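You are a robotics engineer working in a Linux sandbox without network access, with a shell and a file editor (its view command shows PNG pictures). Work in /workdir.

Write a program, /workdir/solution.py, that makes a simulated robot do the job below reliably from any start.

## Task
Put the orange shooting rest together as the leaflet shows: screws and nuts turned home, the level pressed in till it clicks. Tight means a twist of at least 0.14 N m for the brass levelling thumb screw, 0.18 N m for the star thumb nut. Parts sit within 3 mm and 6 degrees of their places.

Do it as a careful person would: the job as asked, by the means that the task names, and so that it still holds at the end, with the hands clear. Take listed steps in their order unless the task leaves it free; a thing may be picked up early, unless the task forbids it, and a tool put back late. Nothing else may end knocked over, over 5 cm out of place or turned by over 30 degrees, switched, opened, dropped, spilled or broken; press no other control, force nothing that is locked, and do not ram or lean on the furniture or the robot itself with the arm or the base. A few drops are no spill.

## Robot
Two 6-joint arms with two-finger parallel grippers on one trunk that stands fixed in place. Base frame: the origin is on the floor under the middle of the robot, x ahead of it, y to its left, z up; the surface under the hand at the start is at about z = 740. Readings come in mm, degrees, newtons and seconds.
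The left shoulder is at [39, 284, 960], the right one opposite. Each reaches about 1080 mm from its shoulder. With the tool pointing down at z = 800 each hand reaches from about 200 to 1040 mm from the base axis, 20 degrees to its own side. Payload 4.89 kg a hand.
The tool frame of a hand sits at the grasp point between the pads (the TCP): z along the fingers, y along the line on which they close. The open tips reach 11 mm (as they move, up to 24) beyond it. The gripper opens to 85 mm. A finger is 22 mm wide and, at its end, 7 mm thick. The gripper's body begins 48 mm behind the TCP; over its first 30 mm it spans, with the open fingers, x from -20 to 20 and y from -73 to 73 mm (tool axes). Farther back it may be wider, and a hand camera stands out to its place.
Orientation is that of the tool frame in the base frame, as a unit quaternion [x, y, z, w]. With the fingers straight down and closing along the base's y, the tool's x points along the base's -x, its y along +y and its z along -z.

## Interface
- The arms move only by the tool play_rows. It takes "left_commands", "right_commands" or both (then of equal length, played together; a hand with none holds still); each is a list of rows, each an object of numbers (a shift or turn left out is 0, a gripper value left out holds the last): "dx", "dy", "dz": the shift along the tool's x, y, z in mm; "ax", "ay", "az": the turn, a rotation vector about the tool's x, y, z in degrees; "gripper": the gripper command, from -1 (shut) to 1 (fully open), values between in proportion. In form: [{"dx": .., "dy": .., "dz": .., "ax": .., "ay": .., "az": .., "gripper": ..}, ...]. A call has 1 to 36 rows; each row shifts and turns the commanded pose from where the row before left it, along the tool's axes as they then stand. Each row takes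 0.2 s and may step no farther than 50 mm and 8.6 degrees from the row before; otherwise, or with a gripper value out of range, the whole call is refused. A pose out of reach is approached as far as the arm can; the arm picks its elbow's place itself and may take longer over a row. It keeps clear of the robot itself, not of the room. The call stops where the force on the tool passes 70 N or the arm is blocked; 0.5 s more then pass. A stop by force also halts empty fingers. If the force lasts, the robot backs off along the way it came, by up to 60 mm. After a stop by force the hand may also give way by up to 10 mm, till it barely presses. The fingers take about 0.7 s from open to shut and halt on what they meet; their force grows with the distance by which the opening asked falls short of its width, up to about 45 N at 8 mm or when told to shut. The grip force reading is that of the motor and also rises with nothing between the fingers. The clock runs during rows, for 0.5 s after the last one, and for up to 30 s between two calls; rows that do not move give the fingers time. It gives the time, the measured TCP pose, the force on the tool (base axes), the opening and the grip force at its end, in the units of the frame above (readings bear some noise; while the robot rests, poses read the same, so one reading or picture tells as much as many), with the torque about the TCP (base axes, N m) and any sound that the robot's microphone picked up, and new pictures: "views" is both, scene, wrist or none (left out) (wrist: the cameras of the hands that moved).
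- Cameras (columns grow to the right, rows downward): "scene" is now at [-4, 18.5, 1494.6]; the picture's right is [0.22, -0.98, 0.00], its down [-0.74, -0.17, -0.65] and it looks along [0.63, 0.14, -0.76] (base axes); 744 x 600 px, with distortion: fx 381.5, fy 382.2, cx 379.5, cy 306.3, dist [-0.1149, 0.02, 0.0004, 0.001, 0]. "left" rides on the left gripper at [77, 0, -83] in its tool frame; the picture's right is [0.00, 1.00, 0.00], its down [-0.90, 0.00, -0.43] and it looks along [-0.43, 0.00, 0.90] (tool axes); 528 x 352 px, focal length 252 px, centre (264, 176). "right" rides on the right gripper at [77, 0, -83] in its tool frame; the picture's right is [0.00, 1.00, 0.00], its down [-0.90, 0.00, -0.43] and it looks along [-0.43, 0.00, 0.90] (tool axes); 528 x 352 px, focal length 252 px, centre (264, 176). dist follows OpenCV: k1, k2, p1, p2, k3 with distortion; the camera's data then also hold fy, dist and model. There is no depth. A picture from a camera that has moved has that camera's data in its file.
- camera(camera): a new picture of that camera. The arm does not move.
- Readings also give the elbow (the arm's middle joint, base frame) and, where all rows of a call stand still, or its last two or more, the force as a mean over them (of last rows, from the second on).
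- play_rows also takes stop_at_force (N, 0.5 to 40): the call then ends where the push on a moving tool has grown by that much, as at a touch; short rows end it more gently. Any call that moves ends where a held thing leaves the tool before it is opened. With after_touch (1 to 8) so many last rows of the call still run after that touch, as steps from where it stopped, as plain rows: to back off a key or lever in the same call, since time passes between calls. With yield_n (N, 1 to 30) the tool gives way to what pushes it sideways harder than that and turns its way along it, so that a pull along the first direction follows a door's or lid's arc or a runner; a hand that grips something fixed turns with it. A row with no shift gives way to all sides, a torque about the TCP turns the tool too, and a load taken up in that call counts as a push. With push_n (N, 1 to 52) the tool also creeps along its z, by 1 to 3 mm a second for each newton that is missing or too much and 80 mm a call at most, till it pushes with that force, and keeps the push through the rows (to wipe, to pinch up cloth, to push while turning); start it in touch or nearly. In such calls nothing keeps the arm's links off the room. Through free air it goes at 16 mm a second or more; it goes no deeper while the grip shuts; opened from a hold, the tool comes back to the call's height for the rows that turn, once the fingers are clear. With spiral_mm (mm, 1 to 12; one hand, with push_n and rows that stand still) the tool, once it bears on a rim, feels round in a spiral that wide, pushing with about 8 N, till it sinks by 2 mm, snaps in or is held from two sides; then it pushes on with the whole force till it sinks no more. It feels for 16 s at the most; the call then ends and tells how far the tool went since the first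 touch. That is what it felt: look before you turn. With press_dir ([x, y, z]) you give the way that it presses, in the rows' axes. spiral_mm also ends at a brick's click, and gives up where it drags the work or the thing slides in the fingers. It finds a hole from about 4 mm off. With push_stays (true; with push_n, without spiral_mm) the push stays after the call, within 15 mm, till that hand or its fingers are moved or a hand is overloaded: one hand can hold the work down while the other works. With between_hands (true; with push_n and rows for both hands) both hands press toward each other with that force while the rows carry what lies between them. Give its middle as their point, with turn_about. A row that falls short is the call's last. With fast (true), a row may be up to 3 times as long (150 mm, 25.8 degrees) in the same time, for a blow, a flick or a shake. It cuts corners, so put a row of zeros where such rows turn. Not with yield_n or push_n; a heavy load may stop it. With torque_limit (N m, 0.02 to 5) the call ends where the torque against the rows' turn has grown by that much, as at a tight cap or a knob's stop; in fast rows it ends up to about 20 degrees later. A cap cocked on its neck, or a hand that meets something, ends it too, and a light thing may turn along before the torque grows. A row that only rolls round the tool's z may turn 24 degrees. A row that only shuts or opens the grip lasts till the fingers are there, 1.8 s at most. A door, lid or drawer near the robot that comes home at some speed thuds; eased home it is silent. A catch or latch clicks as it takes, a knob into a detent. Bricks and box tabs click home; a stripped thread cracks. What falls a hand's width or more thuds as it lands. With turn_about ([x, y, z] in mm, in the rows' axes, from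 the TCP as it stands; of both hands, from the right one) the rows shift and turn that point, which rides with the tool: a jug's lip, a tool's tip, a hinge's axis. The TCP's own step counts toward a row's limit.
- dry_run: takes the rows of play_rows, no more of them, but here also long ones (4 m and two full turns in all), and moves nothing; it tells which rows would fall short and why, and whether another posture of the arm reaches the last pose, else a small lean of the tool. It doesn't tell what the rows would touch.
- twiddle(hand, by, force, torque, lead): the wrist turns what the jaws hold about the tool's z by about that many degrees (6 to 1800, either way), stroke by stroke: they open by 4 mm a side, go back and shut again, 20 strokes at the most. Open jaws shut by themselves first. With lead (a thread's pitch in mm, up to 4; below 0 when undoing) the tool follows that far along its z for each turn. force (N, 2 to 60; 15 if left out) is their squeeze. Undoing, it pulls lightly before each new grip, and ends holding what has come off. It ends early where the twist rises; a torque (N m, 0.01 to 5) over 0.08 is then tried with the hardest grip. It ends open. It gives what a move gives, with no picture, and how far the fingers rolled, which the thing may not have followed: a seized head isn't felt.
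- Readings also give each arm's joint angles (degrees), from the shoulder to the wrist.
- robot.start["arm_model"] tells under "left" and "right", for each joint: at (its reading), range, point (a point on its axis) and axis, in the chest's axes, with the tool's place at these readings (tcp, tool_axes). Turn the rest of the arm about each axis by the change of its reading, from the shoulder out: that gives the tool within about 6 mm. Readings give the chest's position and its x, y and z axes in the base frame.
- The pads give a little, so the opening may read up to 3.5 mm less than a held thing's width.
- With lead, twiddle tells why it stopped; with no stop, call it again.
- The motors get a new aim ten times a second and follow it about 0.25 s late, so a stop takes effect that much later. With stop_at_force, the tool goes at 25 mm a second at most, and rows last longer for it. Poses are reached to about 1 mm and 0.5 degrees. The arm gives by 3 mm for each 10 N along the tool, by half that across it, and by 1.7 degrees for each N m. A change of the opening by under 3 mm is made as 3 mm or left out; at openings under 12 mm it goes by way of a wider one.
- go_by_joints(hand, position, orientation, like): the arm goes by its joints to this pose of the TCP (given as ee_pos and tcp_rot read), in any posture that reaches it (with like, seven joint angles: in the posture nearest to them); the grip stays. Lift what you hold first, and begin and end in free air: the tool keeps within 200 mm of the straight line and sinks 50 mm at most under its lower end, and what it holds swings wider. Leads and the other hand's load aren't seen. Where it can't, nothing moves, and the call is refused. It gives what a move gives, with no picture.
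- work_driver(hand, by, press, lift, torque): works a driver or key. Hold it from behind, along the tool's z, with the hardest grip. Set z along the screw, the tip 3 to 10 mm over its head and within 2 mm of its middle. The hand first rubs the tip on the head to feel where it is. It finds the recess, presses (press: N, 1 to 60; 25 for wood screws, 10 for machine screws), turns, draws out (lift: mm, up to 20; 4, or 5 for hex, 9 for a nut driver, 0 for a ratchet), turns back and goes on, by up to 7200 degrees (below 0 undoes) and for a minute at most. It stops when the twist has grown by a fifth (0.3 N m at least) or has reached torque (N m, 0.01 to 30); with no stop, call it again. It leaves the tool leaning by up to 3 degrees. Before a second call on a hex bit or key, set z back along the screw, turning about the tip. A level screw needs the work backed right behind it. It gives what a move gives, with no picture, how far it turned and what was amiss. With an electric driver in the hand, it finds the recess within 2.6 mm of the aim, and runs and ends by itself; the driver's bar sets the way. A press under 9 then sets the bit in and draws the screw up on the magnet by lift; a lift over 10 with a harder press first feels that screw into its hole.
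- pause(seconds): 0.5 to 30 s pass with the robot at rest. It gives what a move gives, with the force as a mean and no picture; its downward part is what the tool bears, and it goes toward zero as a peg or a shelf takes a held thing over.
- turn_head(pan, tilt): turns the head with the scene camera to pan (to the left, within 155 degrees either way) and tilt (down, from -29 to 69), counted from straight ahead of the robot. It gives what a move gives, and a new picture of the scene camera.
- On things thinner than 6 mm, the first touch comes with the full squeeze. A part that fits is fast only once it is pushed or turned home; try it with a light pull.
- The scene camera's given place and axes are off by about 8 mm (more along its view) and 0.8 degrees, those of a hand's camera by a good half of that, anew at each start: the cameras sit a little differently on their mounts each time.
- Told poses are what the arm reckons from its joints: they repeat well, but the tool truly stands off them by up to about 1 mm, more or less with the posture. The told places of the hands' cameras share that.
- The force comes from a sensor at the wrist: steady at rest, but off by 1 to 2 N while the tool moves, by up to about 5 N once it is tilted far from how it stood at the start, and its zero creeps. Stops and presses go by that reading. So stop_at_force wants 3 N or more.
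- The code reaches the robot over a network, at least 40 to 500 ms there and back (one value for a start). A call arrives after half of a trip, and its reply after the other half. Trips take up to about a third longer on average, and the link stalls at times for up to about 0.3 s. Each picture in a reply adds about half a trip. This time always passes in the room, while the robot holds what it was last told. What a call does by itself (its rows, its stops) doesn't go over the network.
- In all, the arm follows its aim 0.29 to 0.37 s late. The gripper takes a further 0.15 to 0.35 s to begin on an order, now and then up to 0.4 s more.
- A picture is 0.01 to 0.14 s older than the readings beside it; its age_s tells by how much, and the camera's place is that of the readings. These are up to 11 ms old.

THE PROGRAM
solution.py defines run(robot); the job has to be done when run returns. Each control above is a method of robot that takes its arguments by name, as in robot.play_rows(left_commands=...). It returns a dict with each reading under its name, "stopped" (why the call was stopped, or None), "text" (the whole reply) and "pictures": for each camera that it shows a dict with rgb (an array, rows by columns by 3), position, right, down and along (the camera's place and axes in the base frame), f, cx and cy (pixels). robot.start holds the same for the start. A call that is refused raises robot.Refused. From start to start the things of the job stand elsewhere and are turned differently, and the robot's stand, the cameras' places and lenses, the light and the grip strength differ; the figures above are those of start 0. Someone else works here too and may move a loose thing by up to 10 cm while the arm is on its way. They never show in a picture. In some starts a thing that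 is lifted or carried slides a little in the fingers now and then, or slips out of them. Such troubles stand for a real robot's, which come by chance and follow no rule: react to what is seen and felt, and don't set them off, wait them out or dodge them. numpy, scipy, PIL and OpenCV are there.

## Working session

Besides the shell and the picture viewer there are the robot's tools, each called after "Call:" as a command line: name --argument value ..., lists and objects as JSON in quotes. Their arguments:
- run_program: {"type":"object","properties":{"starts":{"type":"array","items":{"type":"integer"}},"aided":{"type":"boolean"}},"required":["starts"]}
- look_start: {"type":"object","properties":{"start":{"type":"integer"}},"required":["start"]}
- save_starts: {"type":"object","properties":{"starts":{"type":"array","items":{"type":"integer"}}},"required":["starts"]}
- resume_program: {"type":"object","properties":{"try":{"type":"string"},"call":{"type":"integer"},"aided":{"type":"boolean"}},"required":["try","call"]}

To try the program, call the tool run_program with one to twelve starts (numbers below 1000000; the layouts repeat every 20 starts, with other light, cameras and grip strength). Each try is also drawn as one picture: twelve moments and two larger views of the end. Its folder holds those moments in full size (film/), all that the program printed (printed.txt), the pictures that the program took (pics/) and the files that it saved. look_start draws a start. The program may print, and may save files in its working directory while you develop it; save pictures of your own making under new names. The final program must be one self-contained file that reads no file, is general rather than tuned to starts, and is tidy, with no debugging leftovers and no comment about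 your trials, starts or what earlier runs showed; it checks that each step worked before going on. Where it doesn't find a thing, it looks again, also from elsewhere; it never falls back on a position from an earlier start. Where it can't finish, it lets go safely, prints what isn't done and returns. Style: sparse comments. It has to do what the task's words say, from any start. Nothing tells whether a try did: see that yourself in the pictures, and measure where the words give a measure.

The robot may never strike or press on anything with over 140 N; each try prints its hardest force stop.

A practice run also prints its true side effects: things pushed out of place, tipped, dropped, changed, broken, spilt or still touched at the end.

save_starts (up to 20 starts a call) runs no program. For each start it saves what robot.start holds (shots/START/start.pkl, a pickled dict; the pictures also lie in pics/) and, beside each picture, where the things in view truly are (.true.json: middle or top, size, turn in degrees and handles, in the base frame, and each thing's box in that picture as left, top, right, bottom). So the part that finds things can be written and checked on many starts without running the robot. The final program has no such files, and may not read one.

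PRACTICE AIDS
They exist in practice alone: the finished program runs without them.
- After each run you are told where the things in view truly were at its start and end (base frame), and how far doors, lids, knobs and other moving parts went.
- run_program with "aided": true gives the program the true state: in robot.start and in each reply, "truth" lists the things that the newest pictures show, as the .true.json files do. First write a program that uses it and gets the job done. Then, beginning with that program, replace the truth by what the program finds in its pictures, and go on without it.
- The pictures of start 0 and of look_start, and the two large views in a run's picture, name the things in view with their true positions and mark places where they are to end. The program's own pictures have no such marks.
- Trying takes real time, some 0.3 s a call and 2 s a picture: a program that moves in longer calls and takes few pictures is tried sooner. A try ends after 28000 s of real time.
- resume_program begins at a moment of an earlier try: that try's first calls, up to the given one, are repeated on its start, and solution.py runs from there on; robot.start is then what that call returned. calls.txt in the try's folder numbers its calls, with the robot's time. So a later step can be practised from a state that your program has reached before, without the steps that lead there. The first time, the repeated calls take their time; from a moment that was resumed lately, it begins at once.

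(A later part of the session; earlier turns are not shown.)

Call:
run_program --starts '[200,209,213,214,215,216,217,219]'

```text
start 200: the program ran to its end; ended at 2639 s after 822 calls; force stops 0; side effects: none; picture: runs/032_start200/film.png
truly, at the start (base frame, mm): brass thrust ring middle [630.0, 335.0, 764.0], turned -90.0 degrees; height wheel middle [640.0, 455.0, 767.0], turned -90.0 degrees; square column middle [744.0, 309.0, 803.0], turned 143.0 degrees; black bag cradle middle [734.0, -224.0, 779.0], turned 10.0 degrees; red tipped stop pin middle [760.0, 465.0, 798.0], turned -90.0 degrees; steel side jaw middle [464.0, -57.0, 759.0], turned -30.0 degrees; white nylon washer middle [595.0, -265.0, 765.0], turned -90.0 degrees; steel side jaw middle [477.0, -159.0, 762.0], turned -18.0 degrees; white nylon washer middle [540.0, -265.0, 765.0], turned -90.0 degrees; leather sand bag middle [725.0, -60.0, 780.0], turned 0.0 degrees; brass levelling thumb screw middle [459.0, 470.0, 751.0], turned 143.0 degrees; brass levelling thumb screw middle [455.0, 525.0, 751.0], turned -21.0 degrees; brass levelling thumb screw middle [438.0, 156.0, 755.0], turned -124.0 degrees; round spirit level middle [480.0, 225.0, 749.0], turned 88.0 degrees; star thumb nut middle [470.0, 352.0, 756.0], turned -28.0 degrees; star thumb nut middle [478.0, 3.0, 756.0], turned 58.0 degrees
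truly, at the end (base frame, mm): brass thrust ring middle [676.0, 120.0, 810.0], turned -105.0 degrees; height wheel middle [676.0, 110.0, 819.0], turned -91.0 degrees; square column middle [675.0, 120.0, 823.0], turned -92.0 degrees; black bag cradle middle [703.0, 120.0, 869.0], turned -91.0 degrees; red tipped stop pin middle [751.0, 120.0, 918.0], turned -122.0 degrees; steel side jaw middle [674.0, 56.0, 892.0], turned -90.0 degrees; steel side jaw middle [676.0, 185.0, 892.0], turned 90.0 degrees; leather sand bag middle [676.0, 121.0, 906.0], turned -91.0 degrees; brass levelling thumb screw middle [737.0, 12.0, 776.0], turned -162.0 degrees; brass levelling thumb screw middle [550.0, 121.0, 777.0], turned -69.0 degrees; brass levelling thumb screw middle [738.0, 228.0, 777.0], turned -160.0 degrees; round spirit level middle [600.0, 121.0, 798.0], turned 72.0 degrees; star thumb nut middle [675.0, 53.0, 901.0], turned -58.0 degrees; star thumb nut middle [676.0, 189.0, 901.0], turned 52.0 degrees; patch tin middle [565.0, 740.0, 767.0], turned -90.0 degrees; brass rod guide middle [565.0, 645.0, 767.0], turned -90.0 degrees
A setback: no clear way for the left arm.
A setback: no clear way for the left arm.
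A setback: no clear way for the right arm.
The shooting rest is put together.

start 209: the program ran to its end; ended at 2227 s after 661 calls; force stops 0; side effects: none; picture: runs/032_start209/film.png
truly, at the start (base frame, mm): brass thrust ring middle [680.0, 235.0, 764.0], turned -90.0 degrees; height wheel middle [690.0, 355.0, 767.0], turned -90.0 degrees; square column middle [758.0, 213.0, 799.0], turned 163.0 degrees; black bag cradle middle [773.0, -300.0, 787.0], turned -90.0 degrees; red tipped stop pin middle [810.0, 365.0, 798.0], turned -90.0 degrees; steel side jaw middle [528.0, -80.0, 762.0], turned 114.0 degrees; white nylon washer middle [645.0, -365.0, 765.0], turned -90.0 degrees; steel side jaw middle [532.0, -199.0, 762.0], turned -109.0 degrees; white nylon washer middle [590.0, -365.0, 765.0], turned -90.0 degrees; leather sand bag middle [762.0, -161.0, 780.0], turned -23.0 degrees; brass levelling thumb screw middle [504.0, 276.0, 751.0], turned -119.0 degrees; brass levelling thumb screw middle [475.0, 63.0, 751.0], turned -108.0 degrees; brass levelling thumb screw middle [501.0, 430.0, 755.0], turned 114.0 degrees; round spirit level middle [506.0, 41.0, 749.0], turned -83.0 degrees; star thumb nut middle [495.0, -4.0, 756.0], turned -32.0 degrees; star thumb nut middle [482.0, 192.0, 756.0], turned -153.0 degrees
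truly, at the end (base frame, mm): brass thrust ring middle [726.0, 20.0, 810.0], turned -105.0 degrees; height wheel middle [726.0, 10.0, 819.0], turned -90.0 degrees; square column middle [725.0, 21.0, 823.0], turned 180.0 degrees; black bag cradle middle [753.0, 21.0, 869.0], turned -90.0 degrees; red tipped stop pin middle [801.0, 21.0, 918.0], turned -106.0 degrees; steel side jaw middle [726.0, 86.0, 892.0], turned 90.0 degrees; steel side jaw middle [726.0, -44.0, 892.0], turned -90.0 degrees; leather sand bag middle [725.0, 21.0, 906.0], turned 89.0 degrees; brass levelling thumb screw middle [787.0, -88.0, 777.0], turned -145.0 degrees; brass levelling thumb screw middle [788.0, 128.0, 777.0], turned -174.0 degrees; brass levelling thumb screw middle [600.0, 20.0, 777.0], turned -164.0 degrees; round spirit level middle [650.0, 20.0, 798.0], turned -26.0 degrees; star thumb nut middle [725.0, -47.0, 901.0], turned -63.0 degrees; star thumb nut middle [725.0, 89.0, 901.0], turned -165.0 degrees; patch tin middle [615.0, 640.0, 767.0], turned -90.0 degrees; brass rod guide middle [615.0, 545.0, 767.0], turned -90.0 degrees
The shooting rest is put together.

start 213: the program ran to its end; ended at 2428 s after 763 calls; force stops 0; side effects: none; picture: runs/032_start213/film.png
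truly, at the start (base frame, mm): brass thrust ring middle [680.0, 335.0, 764.0], turned -90.0 degrees; height wheel middle [690.0, 455.0, 767.0], turned -90.0 degrees; square column middle [811.0, 289.0, 799.0], turned -104.0 degrees; black bag cradle middle [778.0, -221.0, 784.0], turned 120.0 degrees; red tipped stop pin middle [810.0, 465.0, 798.0], turned -90.0 degrees; steel side jaw middle [520.0, 37.0, 760.0], turned -11.0 degrees; white nylon washer middle [645.0, -265.0, 765.0], turned -90.0 degrees; steel side jaw middle [600.0, -150.0, 766.0], turned 84.0 degrees; white nylon washer middle [590.0, -265.0, 765.0], turned -90.0 degrees; leather sand bag middle [775.0, -60.0, 780.0], turned 0.0 degrees; brass levelling thumb screw middle [509.0, 461.0, 751.0], turned -101.0 degrees; brass levelling thumb screw middle [511.0, 531.0, 751.0], turned 43.0 degrees; brass levelling thumb screw middle [485.0, 216.0, 755.0], turned 161.0 degrees; round spirit level middle [491.0, 334.0, 749.0], turned -19.0 degrees; star thumb nut middle [537.0, 305.0, 756.0], turned -84.0 degrees; star thumb nut middle [548.0, 108.0, 768.0], turned -170.0 degrees
truly, at the end (base frame, mm): brass thrust ring middle [726.0, 121.0, 810.0], turned -105.0 degrees; height wheel middle [726.0, 110.0, 819.0], turned -91.0 degrees; square column middle [726.0, 121.0, 823.0], turned -91.0 degrees; black bag cradle middle [754.0, 121.0, 869.0], turned -91.0 degrees; red tipped stop pin middle [802.0, 120.0, 918.0], turned -121.0 degrees; steel side jaw middle [728.0, 186.0, 892.0], turned 89.0 degrees; steel side jaw middle [725.0, 56.0, 892.0], turned -91.0 degrees; leather sand bag middle [726.0, 121.0, 906.0], turned -91.0 degrees; brass levelling thumb screw middle [788.0, 12.0,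 777.0], turned -130.0 degrees; brass levelling thumb screw middle [601.0, 121.0, 777.0], turned -55.0 degrees; brass levelling thumb screw middle [789.0, 229.0, 777.0], turned 173.0 degrees; round spirit level middle [651.0, 121.0, 798.0], turned -32.0 degrees; star thumb nut middle [725.0, 53.0, 901.0], turned -136.0 degrees; star thumb nut middle [727.0, 189.0, 901.0], turned 29.0 degrees; patch tin middle [615.0, 740.0, 767.0], turned -90.0 degrees; brass rod guide middle [615.0, 645.0, 767.0], turned -90.0 degrees
A setback: the screw did not go in.
A setback: the jaw slipped out of the fingers.
The shooting rest is put together.

start 214: the program ran to its end; ended at 2215 s after 673 calls; force stops 0; side effects: none; picture: runs/032_start214/film.png
truly, at the start (base frame, mm): brass thrust ring middle [730.0, 235.0, 764.0], turned -90.0 degrees; height wheel middle [740.0, 355.0, 767.0], turned -90.0 degrees; square column middle [825.0, 214.0, 803.0], turned -122.0 degrees; black bag cradle middle [857.0, -310.0, 782.0], turned 20.0 degrees; red tipped stop pin middle [860.0, 365.0, 798.0], turned -90.0 degrees; steel side jaw middle [535.0, -43.0, 754.0], turned -58.0 degrees; white nylon washer middle [695.0, -365.0, 765.0], turned -90.0 degrees; steel side jaw middle [690.0, -302.0, 766.0], turned 148.0 degrees; white nylon washer middle [640.0, -365.0, 765.0], turned -90.0 degrees; leather sand bag middle [825.0, -160.0, 780.0], turned 0.0 degrees; brass levelling thumb screw middle [549.0, 449.0, 751.0], turned 114.0 degrees; brass levelling thumb screw middle [578.0, 260.0, 750.0], turned 98.0 degrees; brass levelling thumb screw middle [562.0, 153.0, 755.0], turned 31.0 degrees; round spirit level middle [543.0, 397.0, 749.0],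 turned 155.0 degrees; star thumb nut middle [605.0, 75.0, 768.0], turned -173.0 degrees; star thumb nut middle [585.0, -211.0, 756.0], turned -123.0 degrees
truly, at the end (base frame, mm): height wheel middle [775.0, 10.0, 819.0], turned -91.0 degrees; square column middle [774.0, 20.0, 823.0], turned -1.0 degrees; black bag cradle middle [802.0, 20.0, 869.0], turned -90.0 degrees; red tipped stop pin middle [850.0, 20.0, 918.0], turned -106.0 degrees; steel side jaw middle [775.0, 85.0, 892.0], turned 90.0 degrees; steel side jaw middle [774.0, -45.0, 892.0], turned -90.0 degrees; leather sand bag middle [774.0, 20.0, 906.0], turned 90.0 degrees; brass levelling thumb screw middle [650.0, 21.0, 777.0], turned 109.0 degrees; brass levelling thumb screw middle [838.0, 128.0, 777.0], turned -84.0 degrees; brass levelling thumb screw middle [836.0, -89.0, 777.0], turned 83.0 degrees; round spirit level middle [700.0, 21.0, 798.0], turned 137.0 degrees; star thumb nut middle [775.0, 88.0, 901.0], turned -168.0 degrees; star thumb nut middle [774.0, -48.0, 901.0], turned -129.0 degrees; patch tin middle [665.0, 640.0, 767.0], turned -90.0 degrees; brass rod guide middle [665.0, 545.0, 767.0], turned -90.0 degrees
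The shooting rest is put together.

start 215: the program ran to its end; ended at 2644 s after 1072 calls; force stops 0; side effects: none; picture: runs/032_start215/film.png
truly, at the start (base frame, mm): brass thrust ring middle [680.0, 235.0, 764.0], turned -90.0 degrees; height wheel middle [690.0, 355.0, 767.0], turned -90.0 degrees; square column middle [800.0, 205.0, 801.0], turned 119.0 degrees; black bag cradle middle [827.0, -310.0, 781.0], turned 166.0 degrees; red tipped stop pin middle [810.0, 365.0, 798.0], turned -90.0 degrees; steel side jaw middle [520.0, -206.0, 761.0], turned -123.0 degrees; white nylon washer middle [645.0, -365.0, 765.0], turned -90.0 degrees; steel side jaw middle [530.0, -413.0, 761.0], turned -6.0 degrees; white nylon washer middle [590.0, -365.0, 765.0], turned -90.0 degrees; leather sand bag middle [776.0, -150.0, 780.0], turned 4.0 degrees; brass levelling thumb screw middle [483.0, 338.0, 751.0], turned -89.0 degrees; brass levelling thumb screw middle [519.0, 214.0, 751.0], turned 53.0 degrees; brass levelling thumb screw middle [605.0, 273.0, 767.0], turned -149.0 degrees; round spirit level middle [513.0, -66.0, 749.0], turned -99.0 degrees; star thumb nut middle [498.0, 265.0, 756.0], turned -97.0 degrees; star thumb nut middle [550.0, 142.0, 768.0], turned -72.0 degrees
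truly, at the end (base frame, mm): brass thrust ring middle [725.0, 20.0, 810.0], turned -105.0 degrees; height wheel middle [724.0, 9.0, 819.0], turned -90.0 degrees; square column middle [873.0, 229.0, 760.0], turned 12.0 degrees; black bag cradle middle [827.0, -310.0, 781.0], turned 166.0 degrees; red tipped stop pin middle [810.0, 365.0, 798.0], turned -90.0 degrees; steel side jaw middle [518.0, -206.0, 761.0], turned -123.0 degrees; white nylon washer middle [645.0, -365.0, 765.0], turned -90.0 degrees; steel side jaw middle [530.0, -413.0, 761.0], turned -4.0 degrees; white nylon washer middle [590.0, -365.0, 765.0], turned -90.0 degrees; leather sand bag middle [776.0, -150.0, 780.0], turned 4.0 degrees; brass levelling thumb screw middle [787.0, 128.0, 777.0], turned 169.0 degrees; brass levelling thumb screw middle [787.0, -88.0, 777.0], turned 77.0 degrees; brass levelling thumb screw middle [600.0, 20.0, 777.0], turned 139.0 degrees; round spirit level middle [650.0, 20.0, 798.0], turned -81.0 degrees; star thumb nut middle [498.0, 265.0, 756.0], turned -97.0 degrees; star thumb nut middle [550.0, 142.0, 768.0], turned -72.0 degrees
A setback: the screw slipped out of the fingers.
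A setback: the screw is not where it was.
A setback: the wheel slipped out of the fingers.
A setback: the column slipped out of the fingers.
A setback: the column is nowhere to be seen.
A setback: the column is nowhere to be seen.
Stopped: the column is nowhere to be seen. Not done: column, cradle, jaw, jaw, washer, washer, nut, nut, bag, pin.

start 216: the program ran to its end; ended at 2212 s after 624 calls; force stops 0; side effects: none; picture: runs/032_start216/film.png
truly, at the start (base frame, mm): brass thrust ring middle [730.0, 335.0, 764.0], turned -90.0 degrees; height wheel middle [740.0, 455.0, 767.0], turned -90.0 degrees; square column middle [873.0, 292.0, 799.0], turned -96.0 degrees; black bag cradle middle [793.0, -230.0, 787.0], turned 88.0 degrees; red tipped stop pin middle [860.0, 465.0, 798.0], turned -90.0 degrees; steel side jaw middle [630.0, -102.0, 766.0], turned 31.0 degrees; white nylon washer middle [695.0, -265.0, 765.0], turned -90.0 degrees; steel side jaw middle [596.0, -177.0, 766.0], turned -164.0 degrees; white nylon washer middle [640.0, -265.0, 765.0], turned -90.0 degrees; leather sand bag middle [770.0, -67.0, 780.0], turned -90.0 degrees; brass levelling thumb screw middle [583.0, 410.0, 755.0], turned -146.0 degrees; brass levelling thumb screw middle [544.0, 519.0, 751.0], turned -134.0 degrees; brass levelling thumb screw middle [561.0, 142.0, 755.0], turned 97.0 degrees; round spirit level middle [539.0, 259.0, 749.0], turned 50.0 degrees; star thumb nut middle [532.0, 320.0, 756.0], turned -29.0 degrees; star thumb nut middle [530.0, -19.0, 756.0], turned -173.0 degrees
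truly, at the end (base frame, mm): brass thrust ring middle [775.0, 120.0, 810.0], turned -105.0 degrees; height wheel middle [774.0, 109.0, 819.0], turned -91.0 degrees; square column middle [774.0, 121.0, 823.0], turned -91.0 degrees; black bag cradle middle [802.0, 120.0, 869.0], turned -91.0 degrees; red tipped stop pin middle [850.0, 119.0, 918.0], turned -121.0 degrees; steel side jaw middle [776.0, 186.0, 892.0], turned 89.0 degrees; steel side jaw middle [773.0, 56.0, 892.0], turned -91.0 degrees; leather sand bag middle [775.0, 121.0, 906.0], turned 89.0 degrees; brass levelling thumb screw middle [836.0, 12.0, 777.0], turned 68.0 degrees; brass levelling thumb screw middle [837.0, 228.0, 777.0], turned -128.0 degrees; brass levelling thumb screw middle [649.0, 121.0, 777.0], turned -177.0 degrees; round spirit level middle [699.0, 120.0, 798.0], turned 34.0 degrees; star thumb nut middle [773.0, 53.0, 901.0], turned -62.0 degrees; star thumb nut middle [775.0, 189.0, 901.0], turned -169.0 degrees; patch tin middle [665.0, 740.0, 767.0], turned -90.0 degrees; brass rod guide middle [665.0, 645.0, 767.0], turned -90.0 degrees
The shooting rest is put together.

start 217: the program ran to its end; ended at 3014 s after 1075 calls; force stops 0; side effects: none; picture: runs/032_start217/film.png
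truly, at the start (base frame, mm): brass thrust ring middle [730.0, 285.0, 764.0], turned -90.0 degrees; height wheel middle [740.0, 405.0, 767.0], turned -90.0 degrees; square column middle [797.0, 287.0, 799.0], turned 162.0 degrees; black bag cradle middle [845.0, -277.0, 781.0], turned 178.0 degrees; red tipped stop pin middle [860.0, 415.0, 798.0], turned -90.0 degrees; steel side jaw middle [698.0, -372.0, 763.0], turned 48.0 degrees; white nylon washer middle [695.0, -315.0, 765.0], turned -90.0 degrees; steel side jaw middle [580.0, -337.0, 762.0], turned 121.0 degrees; white nylon washer middle [640.0, -315.0, 765.0], turned -90.0 degrees; leather sand bag middle [776.0, -113.0, 780.0], turned 178.0 degrees; brass levelling thumb screw middle [649.0, 349.0, 779.0], turned -178.0 degrees; brass levelling thumb screw middle [608.0, 283.0, 767.0], turned -116.0 degrees; brass levelling thumb screw middle [597.0, 134.0, 756.0], turned -151.0 degrees; round spirit level middle [537.0, 199.0, 749.0], turned -46.0 degrees; star thumb nut middle [526.0, 44.0, 756.0], turned 83.0 degrees; star thumb nut middle [585.0, 209.0, 756.0], turned 113.0 degrees
truly, at the end (base frame, mm): brass thrust ring middle [775.0, 71.0, 810.0], turned -105.0 degrees; height wheel middle [766.0, 76.0, 819.0], turned 150.0 degrees; square column middle [775.0, 71.0, 823.0], turned -180.0 degrees; black bag cradle middle [803.0, 71.0, 869.0], turned -90.0 degrees; red tipped stop pin middle [851.0, 71.0, 918.0], turned -88.0 degrees; steel side jaw middle [775.0, 6.0, 892.0], turned -90.0 degrees; steel side jaw middle [775.0, 136.0, 892.0], turned 91.0 degrees; leather sand bag middle [775.0, 71.0, 906.0], turned -90.0 degrees; brass levelling thumb screw middle [836.0, 179.0, 777.0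], turned 172.0 degrees; brass levelling thumb screw middle [838.0, -37.0, 777.0], turned -169.0 degrees; brass levelling thumb screw middle [650.0, 70.0, 777.0], turned 35.0 degrees; round spirit level middle [700.0, 70.0, 798.0], turned -67.0 degrees; star thumb nut middle [776.0, 3.0, 901.0], turned -60.0 degrees; star thumb nut middle [775.0, 139.0, 901.0], turned 122.0 degrees; patch tin middle [665.0, 690.0, 767.0], turned -90.0 degrees; brass rod guide middle [665.0, 595.0, 767.0], turned -90.0 degrees
A setback: the wheel slipped out of the fingers.
A setback: the nut slipped out of the fingers.
A setback: the nut is not where it was.
A setback: the nut is not where it was.
A setback: the pin did not go in.
The shooting rest is put together.

start 219: the program ran to its end; ended at 2212 s after 647 calls; force stops 0; side effects: none; picture: runs/032_start219/film.png
truly, at the start (base frame, mm): brass thrust ring middle [580.0, 335.0, 764.0], turned -90.0 degrees; height wheel middle [590.0, 455.0, 767.0], turned -90.0 degrees; square column middle [678.0, 300.0, 799.0], turned -80.0 degrees; black bag cradle middle [722.0, -213.0, 781.0], turned 58.0 degrees; red tipped stop pin middle [710.0, 465.0, 798.0], turned -90.0 degrees; steel side jaw middle [408.0, -192.0, 754.0], turned 19.0 degrees; white nylon washer middle [545.0, -265.0, 765.0], turned -90.0 degrees; steel side jaw middle [471.0, -177.0, 766.0], turned -169.0 degrees; white nylon washer middle [490.0, -265.0, 765.0], turned -90.0 degrees; leather sand bag middle [675.0, -60.0, 780.0], turned 0.0 degrees; brass levelling thumb screw middle [463.0, 347.0, 767.0], turned 7.0 degrees; brass levelling thumb screw middle [527.0, 325.0, 767.0], turned 35.0 degrees; brass levelling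 thumb screw middle [410.0, 269.0, 751.0], turned 3.0 degrees; round spirit level middle [418.0, 216.0, 749.0], turned -10.0 degrees; star thumb nut middle [547.0, -41.0, 768.0], turned 151.0 degrees; star thumb nut middle [419.0, -40.0, 756.0], turned -86.0 degrees
truly, at the end (base frame, mm): brass thrust ring middle [625.0, 120.0, 810.0], turned -110.0 degrees; height wheel middle [625.0, 110.0, 819.0], turned -91.0 degrees; square column middle [625.0, 120.0, 823.0], turned -90.0 degrees; black bag cradle middle [652.0, 120.0, 869.0], turned -90.0 degrees; red tipped stop pin middle [701.0, 121.0, 918.0], turned -120.0 degrees; steel side jaw middle [625.0, 55.0, 892.0], turned -90.0 degrees; white nylon washer middle [624.0, 188.0, 883.0], turned -15.0 degrees; steel side jaw middle [625.0, 185.0, 892.0], turned 89.0 degrees; white nylon washer middle [625.0, 53.0, 883.0], turned 0.0 degrees; leather sand bag middle [625.0, 120.0, 906.0], turned -91.0 degrees; brass levelling thumb screw middle [687.0, 228.0, 777.0], turned -161.0 degrees; brass levelling thumb screw middle [500.0, 120.0, 777.0], turned 140.0 degrees; brass levelling thumb screw middle [687.0, 12.0, 777.0], turned 153.0 degrees; round spirit level middle [550.0, 120.0, 798.0], turned -10.0 degrees; star thumb nut middle [625.0, 188.0, 901.0], turned 118.0 degrees; star thumb nut middle [625.0, 52.0, 901.0], turned -59.0 degrees
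The shooting rest is put together.
```

```bash
cd /workdir && ls runs | tail -12 && ls runs/032_start215 && cat runs/032_start215/printed.txt | tail -30 && md5sum solution.py && wc -l src/*.py
```

```text
031_start144
031_start145
031_start147
031_start148
032_start200
032_start209
032_start213
032_start214
032_start215
032_start216
032_start217
032_start219
calls.txt
film
film.png
pics
printed.txt
solution.py
A setback: the screw slipped out of the fingers.
A setback: the screw is not where it was.
A setback: the wheel slipped out of the fingers.
A setback: the column slipped out of the fingers.
A setback: the column is nowhere to be seen.
A setback: the column is nowhere to be seen.
Stopped: the column is nowhere to be seen. Not done: column, cradle, jaw, jaw, washer, washer, nut, nut, bag, pin.
f6888b285c03268f04d3ea8c99fe349f  solution.py
   271 src/a_geom.py
   309 src/b_models.py
   389 src/c_vision.py
   279 src/d_arm.py
   227 src/e_plan.py
   206 src/f_look.py
   454 src/g_job.py
  2135 total
```

```bash
cd /workdir && cat src/b_models.py
```

```text
# ---------------------------------------------------------------- the hand

CAMERA = shift(77, 0, -83) @ turn(Y, -25.5) @ turn(Z, 90)
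DOWN = turn(Y, 180)
OPEN = 85.0


def tip_reach(gap):
    """How far the finger tips reach beyond the TCP."""
    return np.sqrt(57.5 ** 2 - (gap / 2 - 5.7) ** 2) - 33


def link(a, b, half):
    along = unit(np.subtract(b, a)) * half
    across = np.array([-along[1], along[0]])
    return [a - 0.7 * along - across, b + 0.7 * along - across, b + 0.7 * along + across, a - 0.7 * along + across]


@functools.cache
def hand_model(gap):
    """The solids of the fingers and of the rest of the hand, in the tool frame."""
    tip, y = tip_reach(gap), gap / 2
    pivot = np.array([y + 7.5, tip - 44.5])
    knuckle = pivot + (18, -6.5)
    crank = np.arctan2(pivot[1] + 77.5, pivot[0] - 13.2) - 0.99
    elbow = np.array([30.6 + 31.7 * np.cos(crank), -83.5 + 31.7 * np.sin(crank)])

    def pair(outline, half):
        return [slab([(k * a, b) for a, b in outline], -half, half, 'black').moved(turn(Z, 90)) for k in (1, -1)]

    fingers = pair(rectangle(y, y + 7.5, tip - 37.5, tip), 11)
    fingers += pair([(y + 7, tip - 3), (y + 12, tip - 3), (y + 14, tip - 20), (y + 14, tip - 40), (y + 7, tip - 40)], 8)
    body = pair(link(np.array([13.2, -77.5]), pivot, 6), 19.5) + pair(link(pivot, knuckle, 6), 13.5)
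    body += pair(link(knuckle, elbow, 6), 13.5) + pair(link(np.array([30.6, -83.5]), elbow, 6), 9)
    body += [Solid(level(rectangle(-16, 16, -42, 42), -80), level(rectangle(-16, 16, -20, 20), -48), 'black'),
             box(-16, 16, -42, 42, -98, -80, 'black'), box(-55, -20, -17, 17, -122, -83, 'black'),
             box(-16, 16, -16, 16, -28, 0, 'black').moved(CAMERA), rod(39, -190, -96, 'black')]
    return fingers, body


@functools.cache
def hand_points(gap):
    """Surface samples of the hand, and the room that each one needs."""
    fingers, body = hand_model(gap)
    fine = np.vstack([Shape(fingers, step=5).skin[0][:, :3], Shape(fingers, step=4).edges[:, :3],
                      fingers[0].corners, fingers[1].corners])
    coarse = np.vstack([s.skin(14)[::1 if len(s.low) < 9 else 2, :3] for s in body] + [s.corners for s in body])
    return np.vstack([fine, coarse]), np.r_[np.zeros(len(fine)), np.full(len(coarse), 4.0)]


# ---------------------------------------------------------------- the bench, in the frame of the tripod base

TABLE = -12.0
FEET = [(125 * np.cos(a), 125 * np.sin(a)) for a in np.radians([60, -60, 180])]
FOOT_TOP, LEVEL_X, LEVEL_TOP, HUB_TOP, POST_TOP = 26.0, -75.0, 43.5, 56.0, 72.0
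RACK_HOLES, RACK_TOP = [(-145, 265), (-145, 327.5), (-145, 390)], 34.0
# Where a part stands in its holder and how deep, and the tilts at which it can be laid down.
STANDS = {'ring': [(-45, 215, 10, 5)], 'wheel': [(-35, 345, 8, 6)], 'pin': [(85, 345, 5.5, 18)],
          'column': [(75, 220, 3.5, 50.5)], 'washer': [(-80, -385, 12, 5), (-135, -385, 12, 5)],
          'screw': [(x, y, 4, 30) for x, y in RACK_HOLES]}
LAYS = {'screw': [72], 'level': [0, 90], 'wheel': [0], 'column': [0, 77], 'cradle': [0], 'jaw': [0, 90, -55],
        'nut': [0, -90], 'bag': [0, 90], 'pin': [87]}

LEG = slab([(20, 3), (117, 3), (117, 20.5), (20, 41.5)], -11.5, 11.5, 'orange')
TRIPOD = Shape(
    [rod(29.8, 3, HUB_TOP, 'orange'), rod(16.7, HUB_TOP, POST_TOP, 'steel')]
    + [rod(11.4, 28, LEVEL_TOP, 'orange', LEVEL_X)] + [rod(15.8, 0, FOOT_TOP, 'orange', x, y) for x, y in FEET]
    + [LEG.moved(turn(Z, a)) for a in (60, -60, 180)],
    [Mark(rectangle(-9.2, 9.2, -9.2, 9.2), POST_TOP), Mark(circle(5.3, LEVEL_X), LEVEL_TOP)]
    + [Mark(circle(4.3, x, y), FOOT_TOP) for x, y in FEET], step=3.5)
HOLDERS = Shape(
    [box(-159.8, -130.2, 245.2, 409.8, 0, RACK_TOP, 'wood'), box(-133.8, -116.2, 151.2, 168.8, 0, 12, 'wood'),
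     box(57.2, 92.8, 202.2, 237.8, 0, 54, 'wood'), box(73.2, 96.8, 333.2, 356.8, 0, 23.5, 'wood')]
    + [box(-2.3, 45.3, y - 6, y + 6, 0, 35, 'wood') for y in (-260, -380)]
    + [rod(2.6, 0, 11, 'wood', -135, y) for y in (-70, 70)],
    [Mark(circle(4.4, x, y), RACK_TOP) for x, y in RACK_HOLES]
    + [Mark(circle(5.4, -125, 160), 12), Mark(rectangle(65.3, 84.7, 210.3, 229.7), 54)], step=3.5)
POSTS = ([rod(21, 0, 10, 'wood', -45, 215), rod(16, 10, 15, 'wood', -45, 215),
          rod(21, 0, 8, 'wood', -35, 345), rod(16, 8, 14, 'wood', -35, 345)]
         + [rod(r, 0, top, 'wood', x, -385) for x in (-80, -135) for r, top in ((5.8, 12), (3, 17))])
BOARD = box(-178, 128, -428, 428, TABLE, -0.5, 'wood')
MAT = box(-177, 127, -427, 427, -1, 0, 'board')
TOP = box(-440, 370, -490, 1400, TABLE - 60, TABLE, 'wood')
SURROUNDINGS = [slab([(140, TABLE), (340, TABLE), (290, 260), (273, 260), (140, 0)], -290, 290, None),
                box(-180, 130, 438, 1400, TABLE, 2, None), box(-110, 130, 505, 1400, TABLE, 110, None),
                box(15, 55, 452, 505, TABLE, 135, None), box(70, 125, 480, 505, TABLE, 100, None),
                slab([(135, TABLE), (340, TABLE), (290, 260), (268, 260), (135, 0)], 580, 1400, None),
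                box(385, 500, -2000, 2000, -750, 1500, None)]


# ---------------------------------------------------------------- the parts

def spins(count):
    return [turn(Z, 360 * k / count) for k in range(count)]


class Grip:
    """The tool's pose in a part's frame when the pads close on `width` at `point`.

    They close along `across`; the fingers lean by `lean` from the part's -z, reach `depth` past the point
    and stand `aside` from it.
    """

    def __init__(self, point, across, width, depth, lean, aside, flip, cost):
        self.width, self.lean, self.cost, self.point = width, lean, cost, np.array(point, float)
        self.opening, self.axial = min(round(width) + 13, 85), lean == 0 and point[2] > 20
        self.flat = lean == 0 and 0 < point[2] - depth < 2.1
        self.pose = (shift(*point) @ turn(Z, across - 90) @ DOWN @ turn(Y, lean)
                     @ shift(aside, 0, depth - tip_reach(width)) @ turn(Z, flip))

    def cramped(self, aside):
        """The same grip for a tight spot: opened less, and moved aside."""
        grip = copy.copy(self)
        grip.opening, grip.pose = round(self.width) + 7, self.pose @ shift(aside)
        grip.axial, grip.cost = self.axial and not aside, self.cost + abs(aside) / 4
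        return grip


def grips(point, across, width, depth, leans=range(-165, 181, 15), cost=0.0, asides=(0,)):
    return [Grip(point, across, width, depth, lean, aside, flip, cost + abs(aside) / 4)
            for lean in leans for aside in asides for flip in (0, 180) if lean or not aside]


def end_grips(point, width, depth, cost, leans=(0,)):
    """Grips that close along the part's z axis."""
    found = grips((0, 0, 0), 90, width, depth, leans, cost)
    for grip in found:
        grip.pose, grip.point = shift(*point) @ turn(X, 90) @ grip.pose, np.array(point, float)
    return found


class Kind:
    """A sort of part: its shape, its symmetry, how it can lie and how it can be held."""

    def __init__(self, name, solids, marks, symmetry, rests, holds, wobble=28, contrast=1.0):
        self.name, self.symmetry, self.holds = name, np.array(symmetry), holds
        self.shape = Shape(solids, marks, 2.0 if Shape(solids).radius < 40 else 3.0, contrast)
        self.rough = Shape(solids, marks, step=max(3.0, self.shape.radius / 9))
        self.rests, self.wobble = rests, wobble
        self.spins = self.symmetry[:1] if name == 'wheel' else self.symmetry
        self.hull = np.vstack(carried(np.array(spins(24 if name == 'nut' else 1)), self.shape.corners))

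    def admits(self, grip):
        """Whether the open hand can come in without touching the part."""
        points, needs = hand_points(grip.opening)
        way = np.array([grip.pose @ shift(z=-back) for back in (0, 8, 20, 35)])
        return (clearance(carried(way, points), self.shape.solids, 8) - needs / 2).min() > 0.3

    def grips(self):
        return list(filter(self.admits, self.holds))

    def cramped_grips(self):
        return list(filter(self.admits, [grip.cramped(aside) for grip in self.holds for aside in (0, -3, 3)]))

    def points(self):
        return np.vstack([self.rough.edges[:, :3], self.rough.skin[0][:, :3]])

    def nearest(self, place, pose):
        """The place, spun by the part's symmetry to lie nearest to the pose."""
        if len(self.symmetry) == 24:
            return placed(swing(pose[:3, 2], place[:3, 2]) @ pose, place[:3, 3])
        return max(place @ self.symmetry, key=lambda T: np.sum(T[:3, :3] * pose[:3, :3]))

    def resting(self, attitude, spot):
        """The pose in which the part, in this attitude, touches a level surface with its centre over the spot."""
        pose = shift(*spot) @ placed(attitude, 0) @ shift(*-self.shape.centre)
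        return shift(z=spot[2] - apply(pose, self.hull)[:, 2].min()) @ pose

    def misfit(self, pose, place):
        """How far, in mm and degrees, a pose is from a place."""
        place = self.nearest(place, pose)
        return norm(apply(pose, self.shape.centre) - apply(place, self.shape.centre)), norm(rotvec(inv(place) @ pose))


def make_kinds():
    upright, flipped, side = np.eye(4), turn(Y, 180), turn(Y, 90)
    half = range(0, 181, 15)
    star = np.array([(r * np.cos(a), r * np.sin(a)) for k in range(5) for d, r in ((-7, 13.8), (0, 14.4), (7, 13.8))
                     for a in [np.radians(72 * k + d)]])
    spoke = moved([rod(4, 22, 38, 'steel'), rod(6.7, 38, 53.8, 'black')], shift(z=7) @ turn(Y, 90))
    ear = [(21.2, 34.5), (44.2, 34.5), (44.2, 50), (41, 54.5), (32, 54.5), (27, 51)]
    kinds = [
        Kind('base', TRIPOD.solids, TRIPOD.marks, spins(1), [upright], []),
        Kind('holders', HOLDERS.solids, HOLDERS.marks, spins(1), [upright], []),
        Kind('screw', [rod(3.8, 0.5, 30, 'steel'), rod(7.6, 30, 35.7, 'brass'), rod(14.45, 35.7, 46.5, 'brass')], [],
             spins(24), [upright, turn(Y, 72), side, flipped], grips((0, 0, 41), 90, 30, 6, half, asides=(0, 5))
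             + grips((0, 0, 18), 90, 7.6, 3, half[7:], 4)
             + end_grips((0, 0, 23.5), 46.5, 5, 2) + end_grips((0, 0, 41), 11, -8.5, 3)),
        Kind('level', [rod(5, 0, 8, 'black'), rod(10.9, 8, 19.2, 'black')], [Mark(circle(9.1), 19.2, 'green')],
             spins(24), [upright, side, turn(Y, 55), flipped], grips((0, 0, 13.5), 90, 22, 4, half, asides=(0, -6, 6))
             + grips((0, 0, 16), 90, 22, 2.5, half[2:5], 1) + grips((0, 0, 8.5), 90, 22, 2.5, half[8:11], 1)
             + end_grips((0, 0, 9.6), 19.4, 4, 2)),
        Kind('ring', [rod(26.7, 0, 4, 'brass')], [Mark(circle(17.8), 4), Mark(circle(17.8), 0, up=-1)],
             spins(24), [upright], grips((0, 0, 2), 90, 54, 4, half[:4]) + grips((0, 0, 2), 90, 54, 0, [0], 5)),
        Kind('wheel', [rod(25.8, 0, 14, 'steel')] + [s for a in (-90, 30, 150) for s in moved(spoke, turn(Z, a))],
             [Mark(circle(17.8), 14), Mark(circle(17.8), 0, up=-1)], spins(3), [upright],
             [g for a in (0, 120, 240) for g in grips(apply(turn(Z, a), (0, -5, 7)), a, 52, 4.5, range(-30, 31, 15))]),
        Kind('column', [box(-8.7, 8.7, -8.7, 8.7, 0, 93.7, 'steel'), rod(21.8, 50.5, 56.2, 'black')], [],
             spins(4), [upright, turn(Y, 77), turn(Y, 77) @ turn(Z, 45), turn(Y, 109), flipped],
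             grips((0, 0, 80), 90, 17.6, 9, half) + grips((0, 0, 18), 90, 17.6, 7, half, 1)
             + [g for a in half[:6] for g in grips((0, 0, 53), a, 44, 6, half[2:10] if a else half, 3 if a else 2)]),
        Kind('cradle', [rod(17.7, 0, 30.3, 'black'), box(-28.4, 28.4, -85.6, 85.6, 30.3, 38, 'black')]
             + [box(x, x + 2.1, -85.6, 85.6, 38, 41.6, 'black') for x in (26.3, -28.4)]
             + [box(20, 75.8, -7.8, 7.8, 30.3, 34, 'black'), rod(7.7, 30.3, 55.8, 'black', 75.8)]
             + [rod(2.7, 38, 58, 'steel', 0, y) for y in (-68, 68)], [Mark(circle(4.3, 75.8), 55.8)],
             spins(1), [upright, flipped, turn(Y, -90)],
             [g for y, cost in ((23, 0), (-23, 0), (40, 1), (-40, 1)) for g in grips((0, y, 36), 0, 57, 8, cost=cost)]),
        Kind('jaw', [box(-17, 21.5, -24.8, 24.8, 0, 3.4, 'steel'), box(18.2, 21.5, -24.8, 24.8, 3.4, 27.8, 'steel')],
             [Mark(circle(3.2), 3.4, 'hole'), Mark(circle(3.2), 0, 'hole', -1)],
             spins(1), [upright, side, turn(X, 90), turn(X, -90), turn(Y, -146)],
             grips((19.85, 0, 22), 0, 3.4, 5, range(-90, 91, 15)) + grips((19.85, 0, 18), 90, 50, 8, cost=1)
             + grips((-8, 0, 1.7), 90, 50, 3, cost=2) + grips((18, 0, 3), 90, 50, 6, cost=2), contrast=0.8),
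        Kind('washer', [rod(9.8, 0, 3, 'white')], [Mark(circle(3.5), 3), Mark(circle(3.5), 0, up=-1)],
             spins(24), [upright, side], grips((0, 0, 1.5), 90, 20, 4.5, half[:5], asides=(0, -6, 6))
             + grips((0, 0, 1.5), 90, 20, -0.5, [0], 5), 42),
        Kind('nut', [rod(7.1, 0, 21, 'black'), prism(star, 21, 33, 'black')], [],
             spins(5), [upright, turn(Y, -90), turn(Y, -71), flipped],
             grips((0, 0, 27), 0, 28, 3.5, half[:1]) + grips((0, 0, 27), 90, 28, 3, cost=1)
             + grips((0, 0, 7), 90, 14.4, 3, cost=2) + end_grips((0, 0, 16.5), 33, 4, 2)),
        Kind('bag', [box(-44.2, 44.2, -24.4, 24.4, 0, 34.5, 'leather')]
             + [slab([(k * x, z) for x, z in ear], -24.4, 24.4, 'leather') for k in (1, -1)], [],
             spins(2), [upright, turn(X, 90), side, flipped],
             grips((0, 0, 22), 90, 50, 7)
             + [g for x in (-33, 33) for g in grips((x, 0, 46), 90, 50, 7, range(-60, 61, 15), 4)
                + end_grips((x, 0, 27.2), 54.5, 7, 4, range(-165, 181, 15))], 14),
        Kind('pin', [rod(3.9, 0, 59, 'steel'), rod(5.9, 18, 20.5, 'steel'), rod(8.8, 62, 80.2, 'red')]
             + [Solid(level(circle(8.8), z0), level(circle(6), z1), 'red') for z0, z1 in ((62, 59), (80.2, 83.3))], [],
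             spins(24), [upright, turn(Y, 87), flipped], grips((0, 0, 72), 90, 18, 7, half)
             + grips((0, 0, 68), 90, 18, 1.5, [45], 2) + grips((0, 0, 70), 90, 18, 3.5, [60], 2), contrast=0.35),
    ]
    return {k.name: k for k in kinds}


KINDS = make_kinds()


class Part:
    def __init__(self, name, fast=False):
        self.kind, self.name, self.fast = KINDS[name], name, fast
        self.pose, self.former, self.solids, self.views, self.riders = None, None, [], [], []

    def put(self, pose):
        """Sets the pose; whatever sits on the part goes along."""
        if pose is not None:
            pose = rigid(pose)
            if len(self.kind.symmetry) == 24:
                across = np.cross(Z, pose[:3, 2]) if abs(pose[2, 2]) < 0.99 else Y
                pose = pose @ turn(Z, np.degrees(np.arctan2(-across @ pose[:3, 0], across @ pose[:3, 1])))
        for rider in self.riders:
            rider.put(pose @ inv(self.pose) @ rider.pose)
        self.pose, self.views = pose, []
        self.solids = [] if pose is None else moved(self.kind.shape.solids, pose)

    @property
    def centre(self):
        return apply(self.pose, self.kind.shape.centre)

    @property
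    def load(self):
        return [part for rider in self.riders for part in (rider, *rider.load)]


class World:
    """Where the bench and the parts are believed to be."""

    def __init__(self):
        names = 'screw screw screw level ring wheel column cradle jaw jaw washer washer nut nut bag pin'
        self.base, self.holders = Part('base', True), Part('holders', True)
        self.parts = [self.base, self.holders] + [Part(name) for name in names.split()]
        self.bench, self.fixed, self.unseen = None, [], []

    def set_bench(self, pose):
        self.bench, self.fixed = pose, moved([TOP, BOARD, MAT] + POSTS + SURROUNDINGS, pose)
        self.base.put(pose)
        self.holders.put(pose)

    def named(self, name):
        return [part for part in self.parts if part.name == name]

    def solids(self, without=()):
        return self.fixed + self.unseen + [s for p in self.parts if p not in without for s in p.solids]

    def floor(self, points):
        """The height of the board or table under each point."""
        local = apply(inv(self.bench), points)
        on_board = (local[..., :2] > BOARD.least[:2]).all(-1) & (local[..., :2] < BOARD.most[:2]).all(-1)
        return self.bench[2, 3] + np.where(on_board, 0, TABLE)

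    def lowered(self, kind, pose):
        """The pose taken straight down onto the board or table."""
        centre = apply(pose, kind.shape.centre)
        return kind.resting(pose, (*centre[:2], self.floor(centre)))

    def settled(self, kind, pose):
        """The pose made to lie flat where a toppled part nearly does, since shadows and glints tilt a fit."""
        ups = [(rest @ spin)[2, :3] for rest in kind.rests[1:] for spin in kind.symmetry]
        if ups and np.ptp(self.floor(apply(pose, kind.shape.corners))) < 1:
            up = min(ups, key=lambda u: angle(u, pose[2, :3]))
            middle = shift(*kind.shape.centre)
            flat = self.lowered(kind, pose @ middle @ swing(up, pose[2, :3]) @ inv(middle))
            distance, turned = kind.misfit(pose, flat)
            if distance < 4 and turned < 9:
                return flat
        return pose
```

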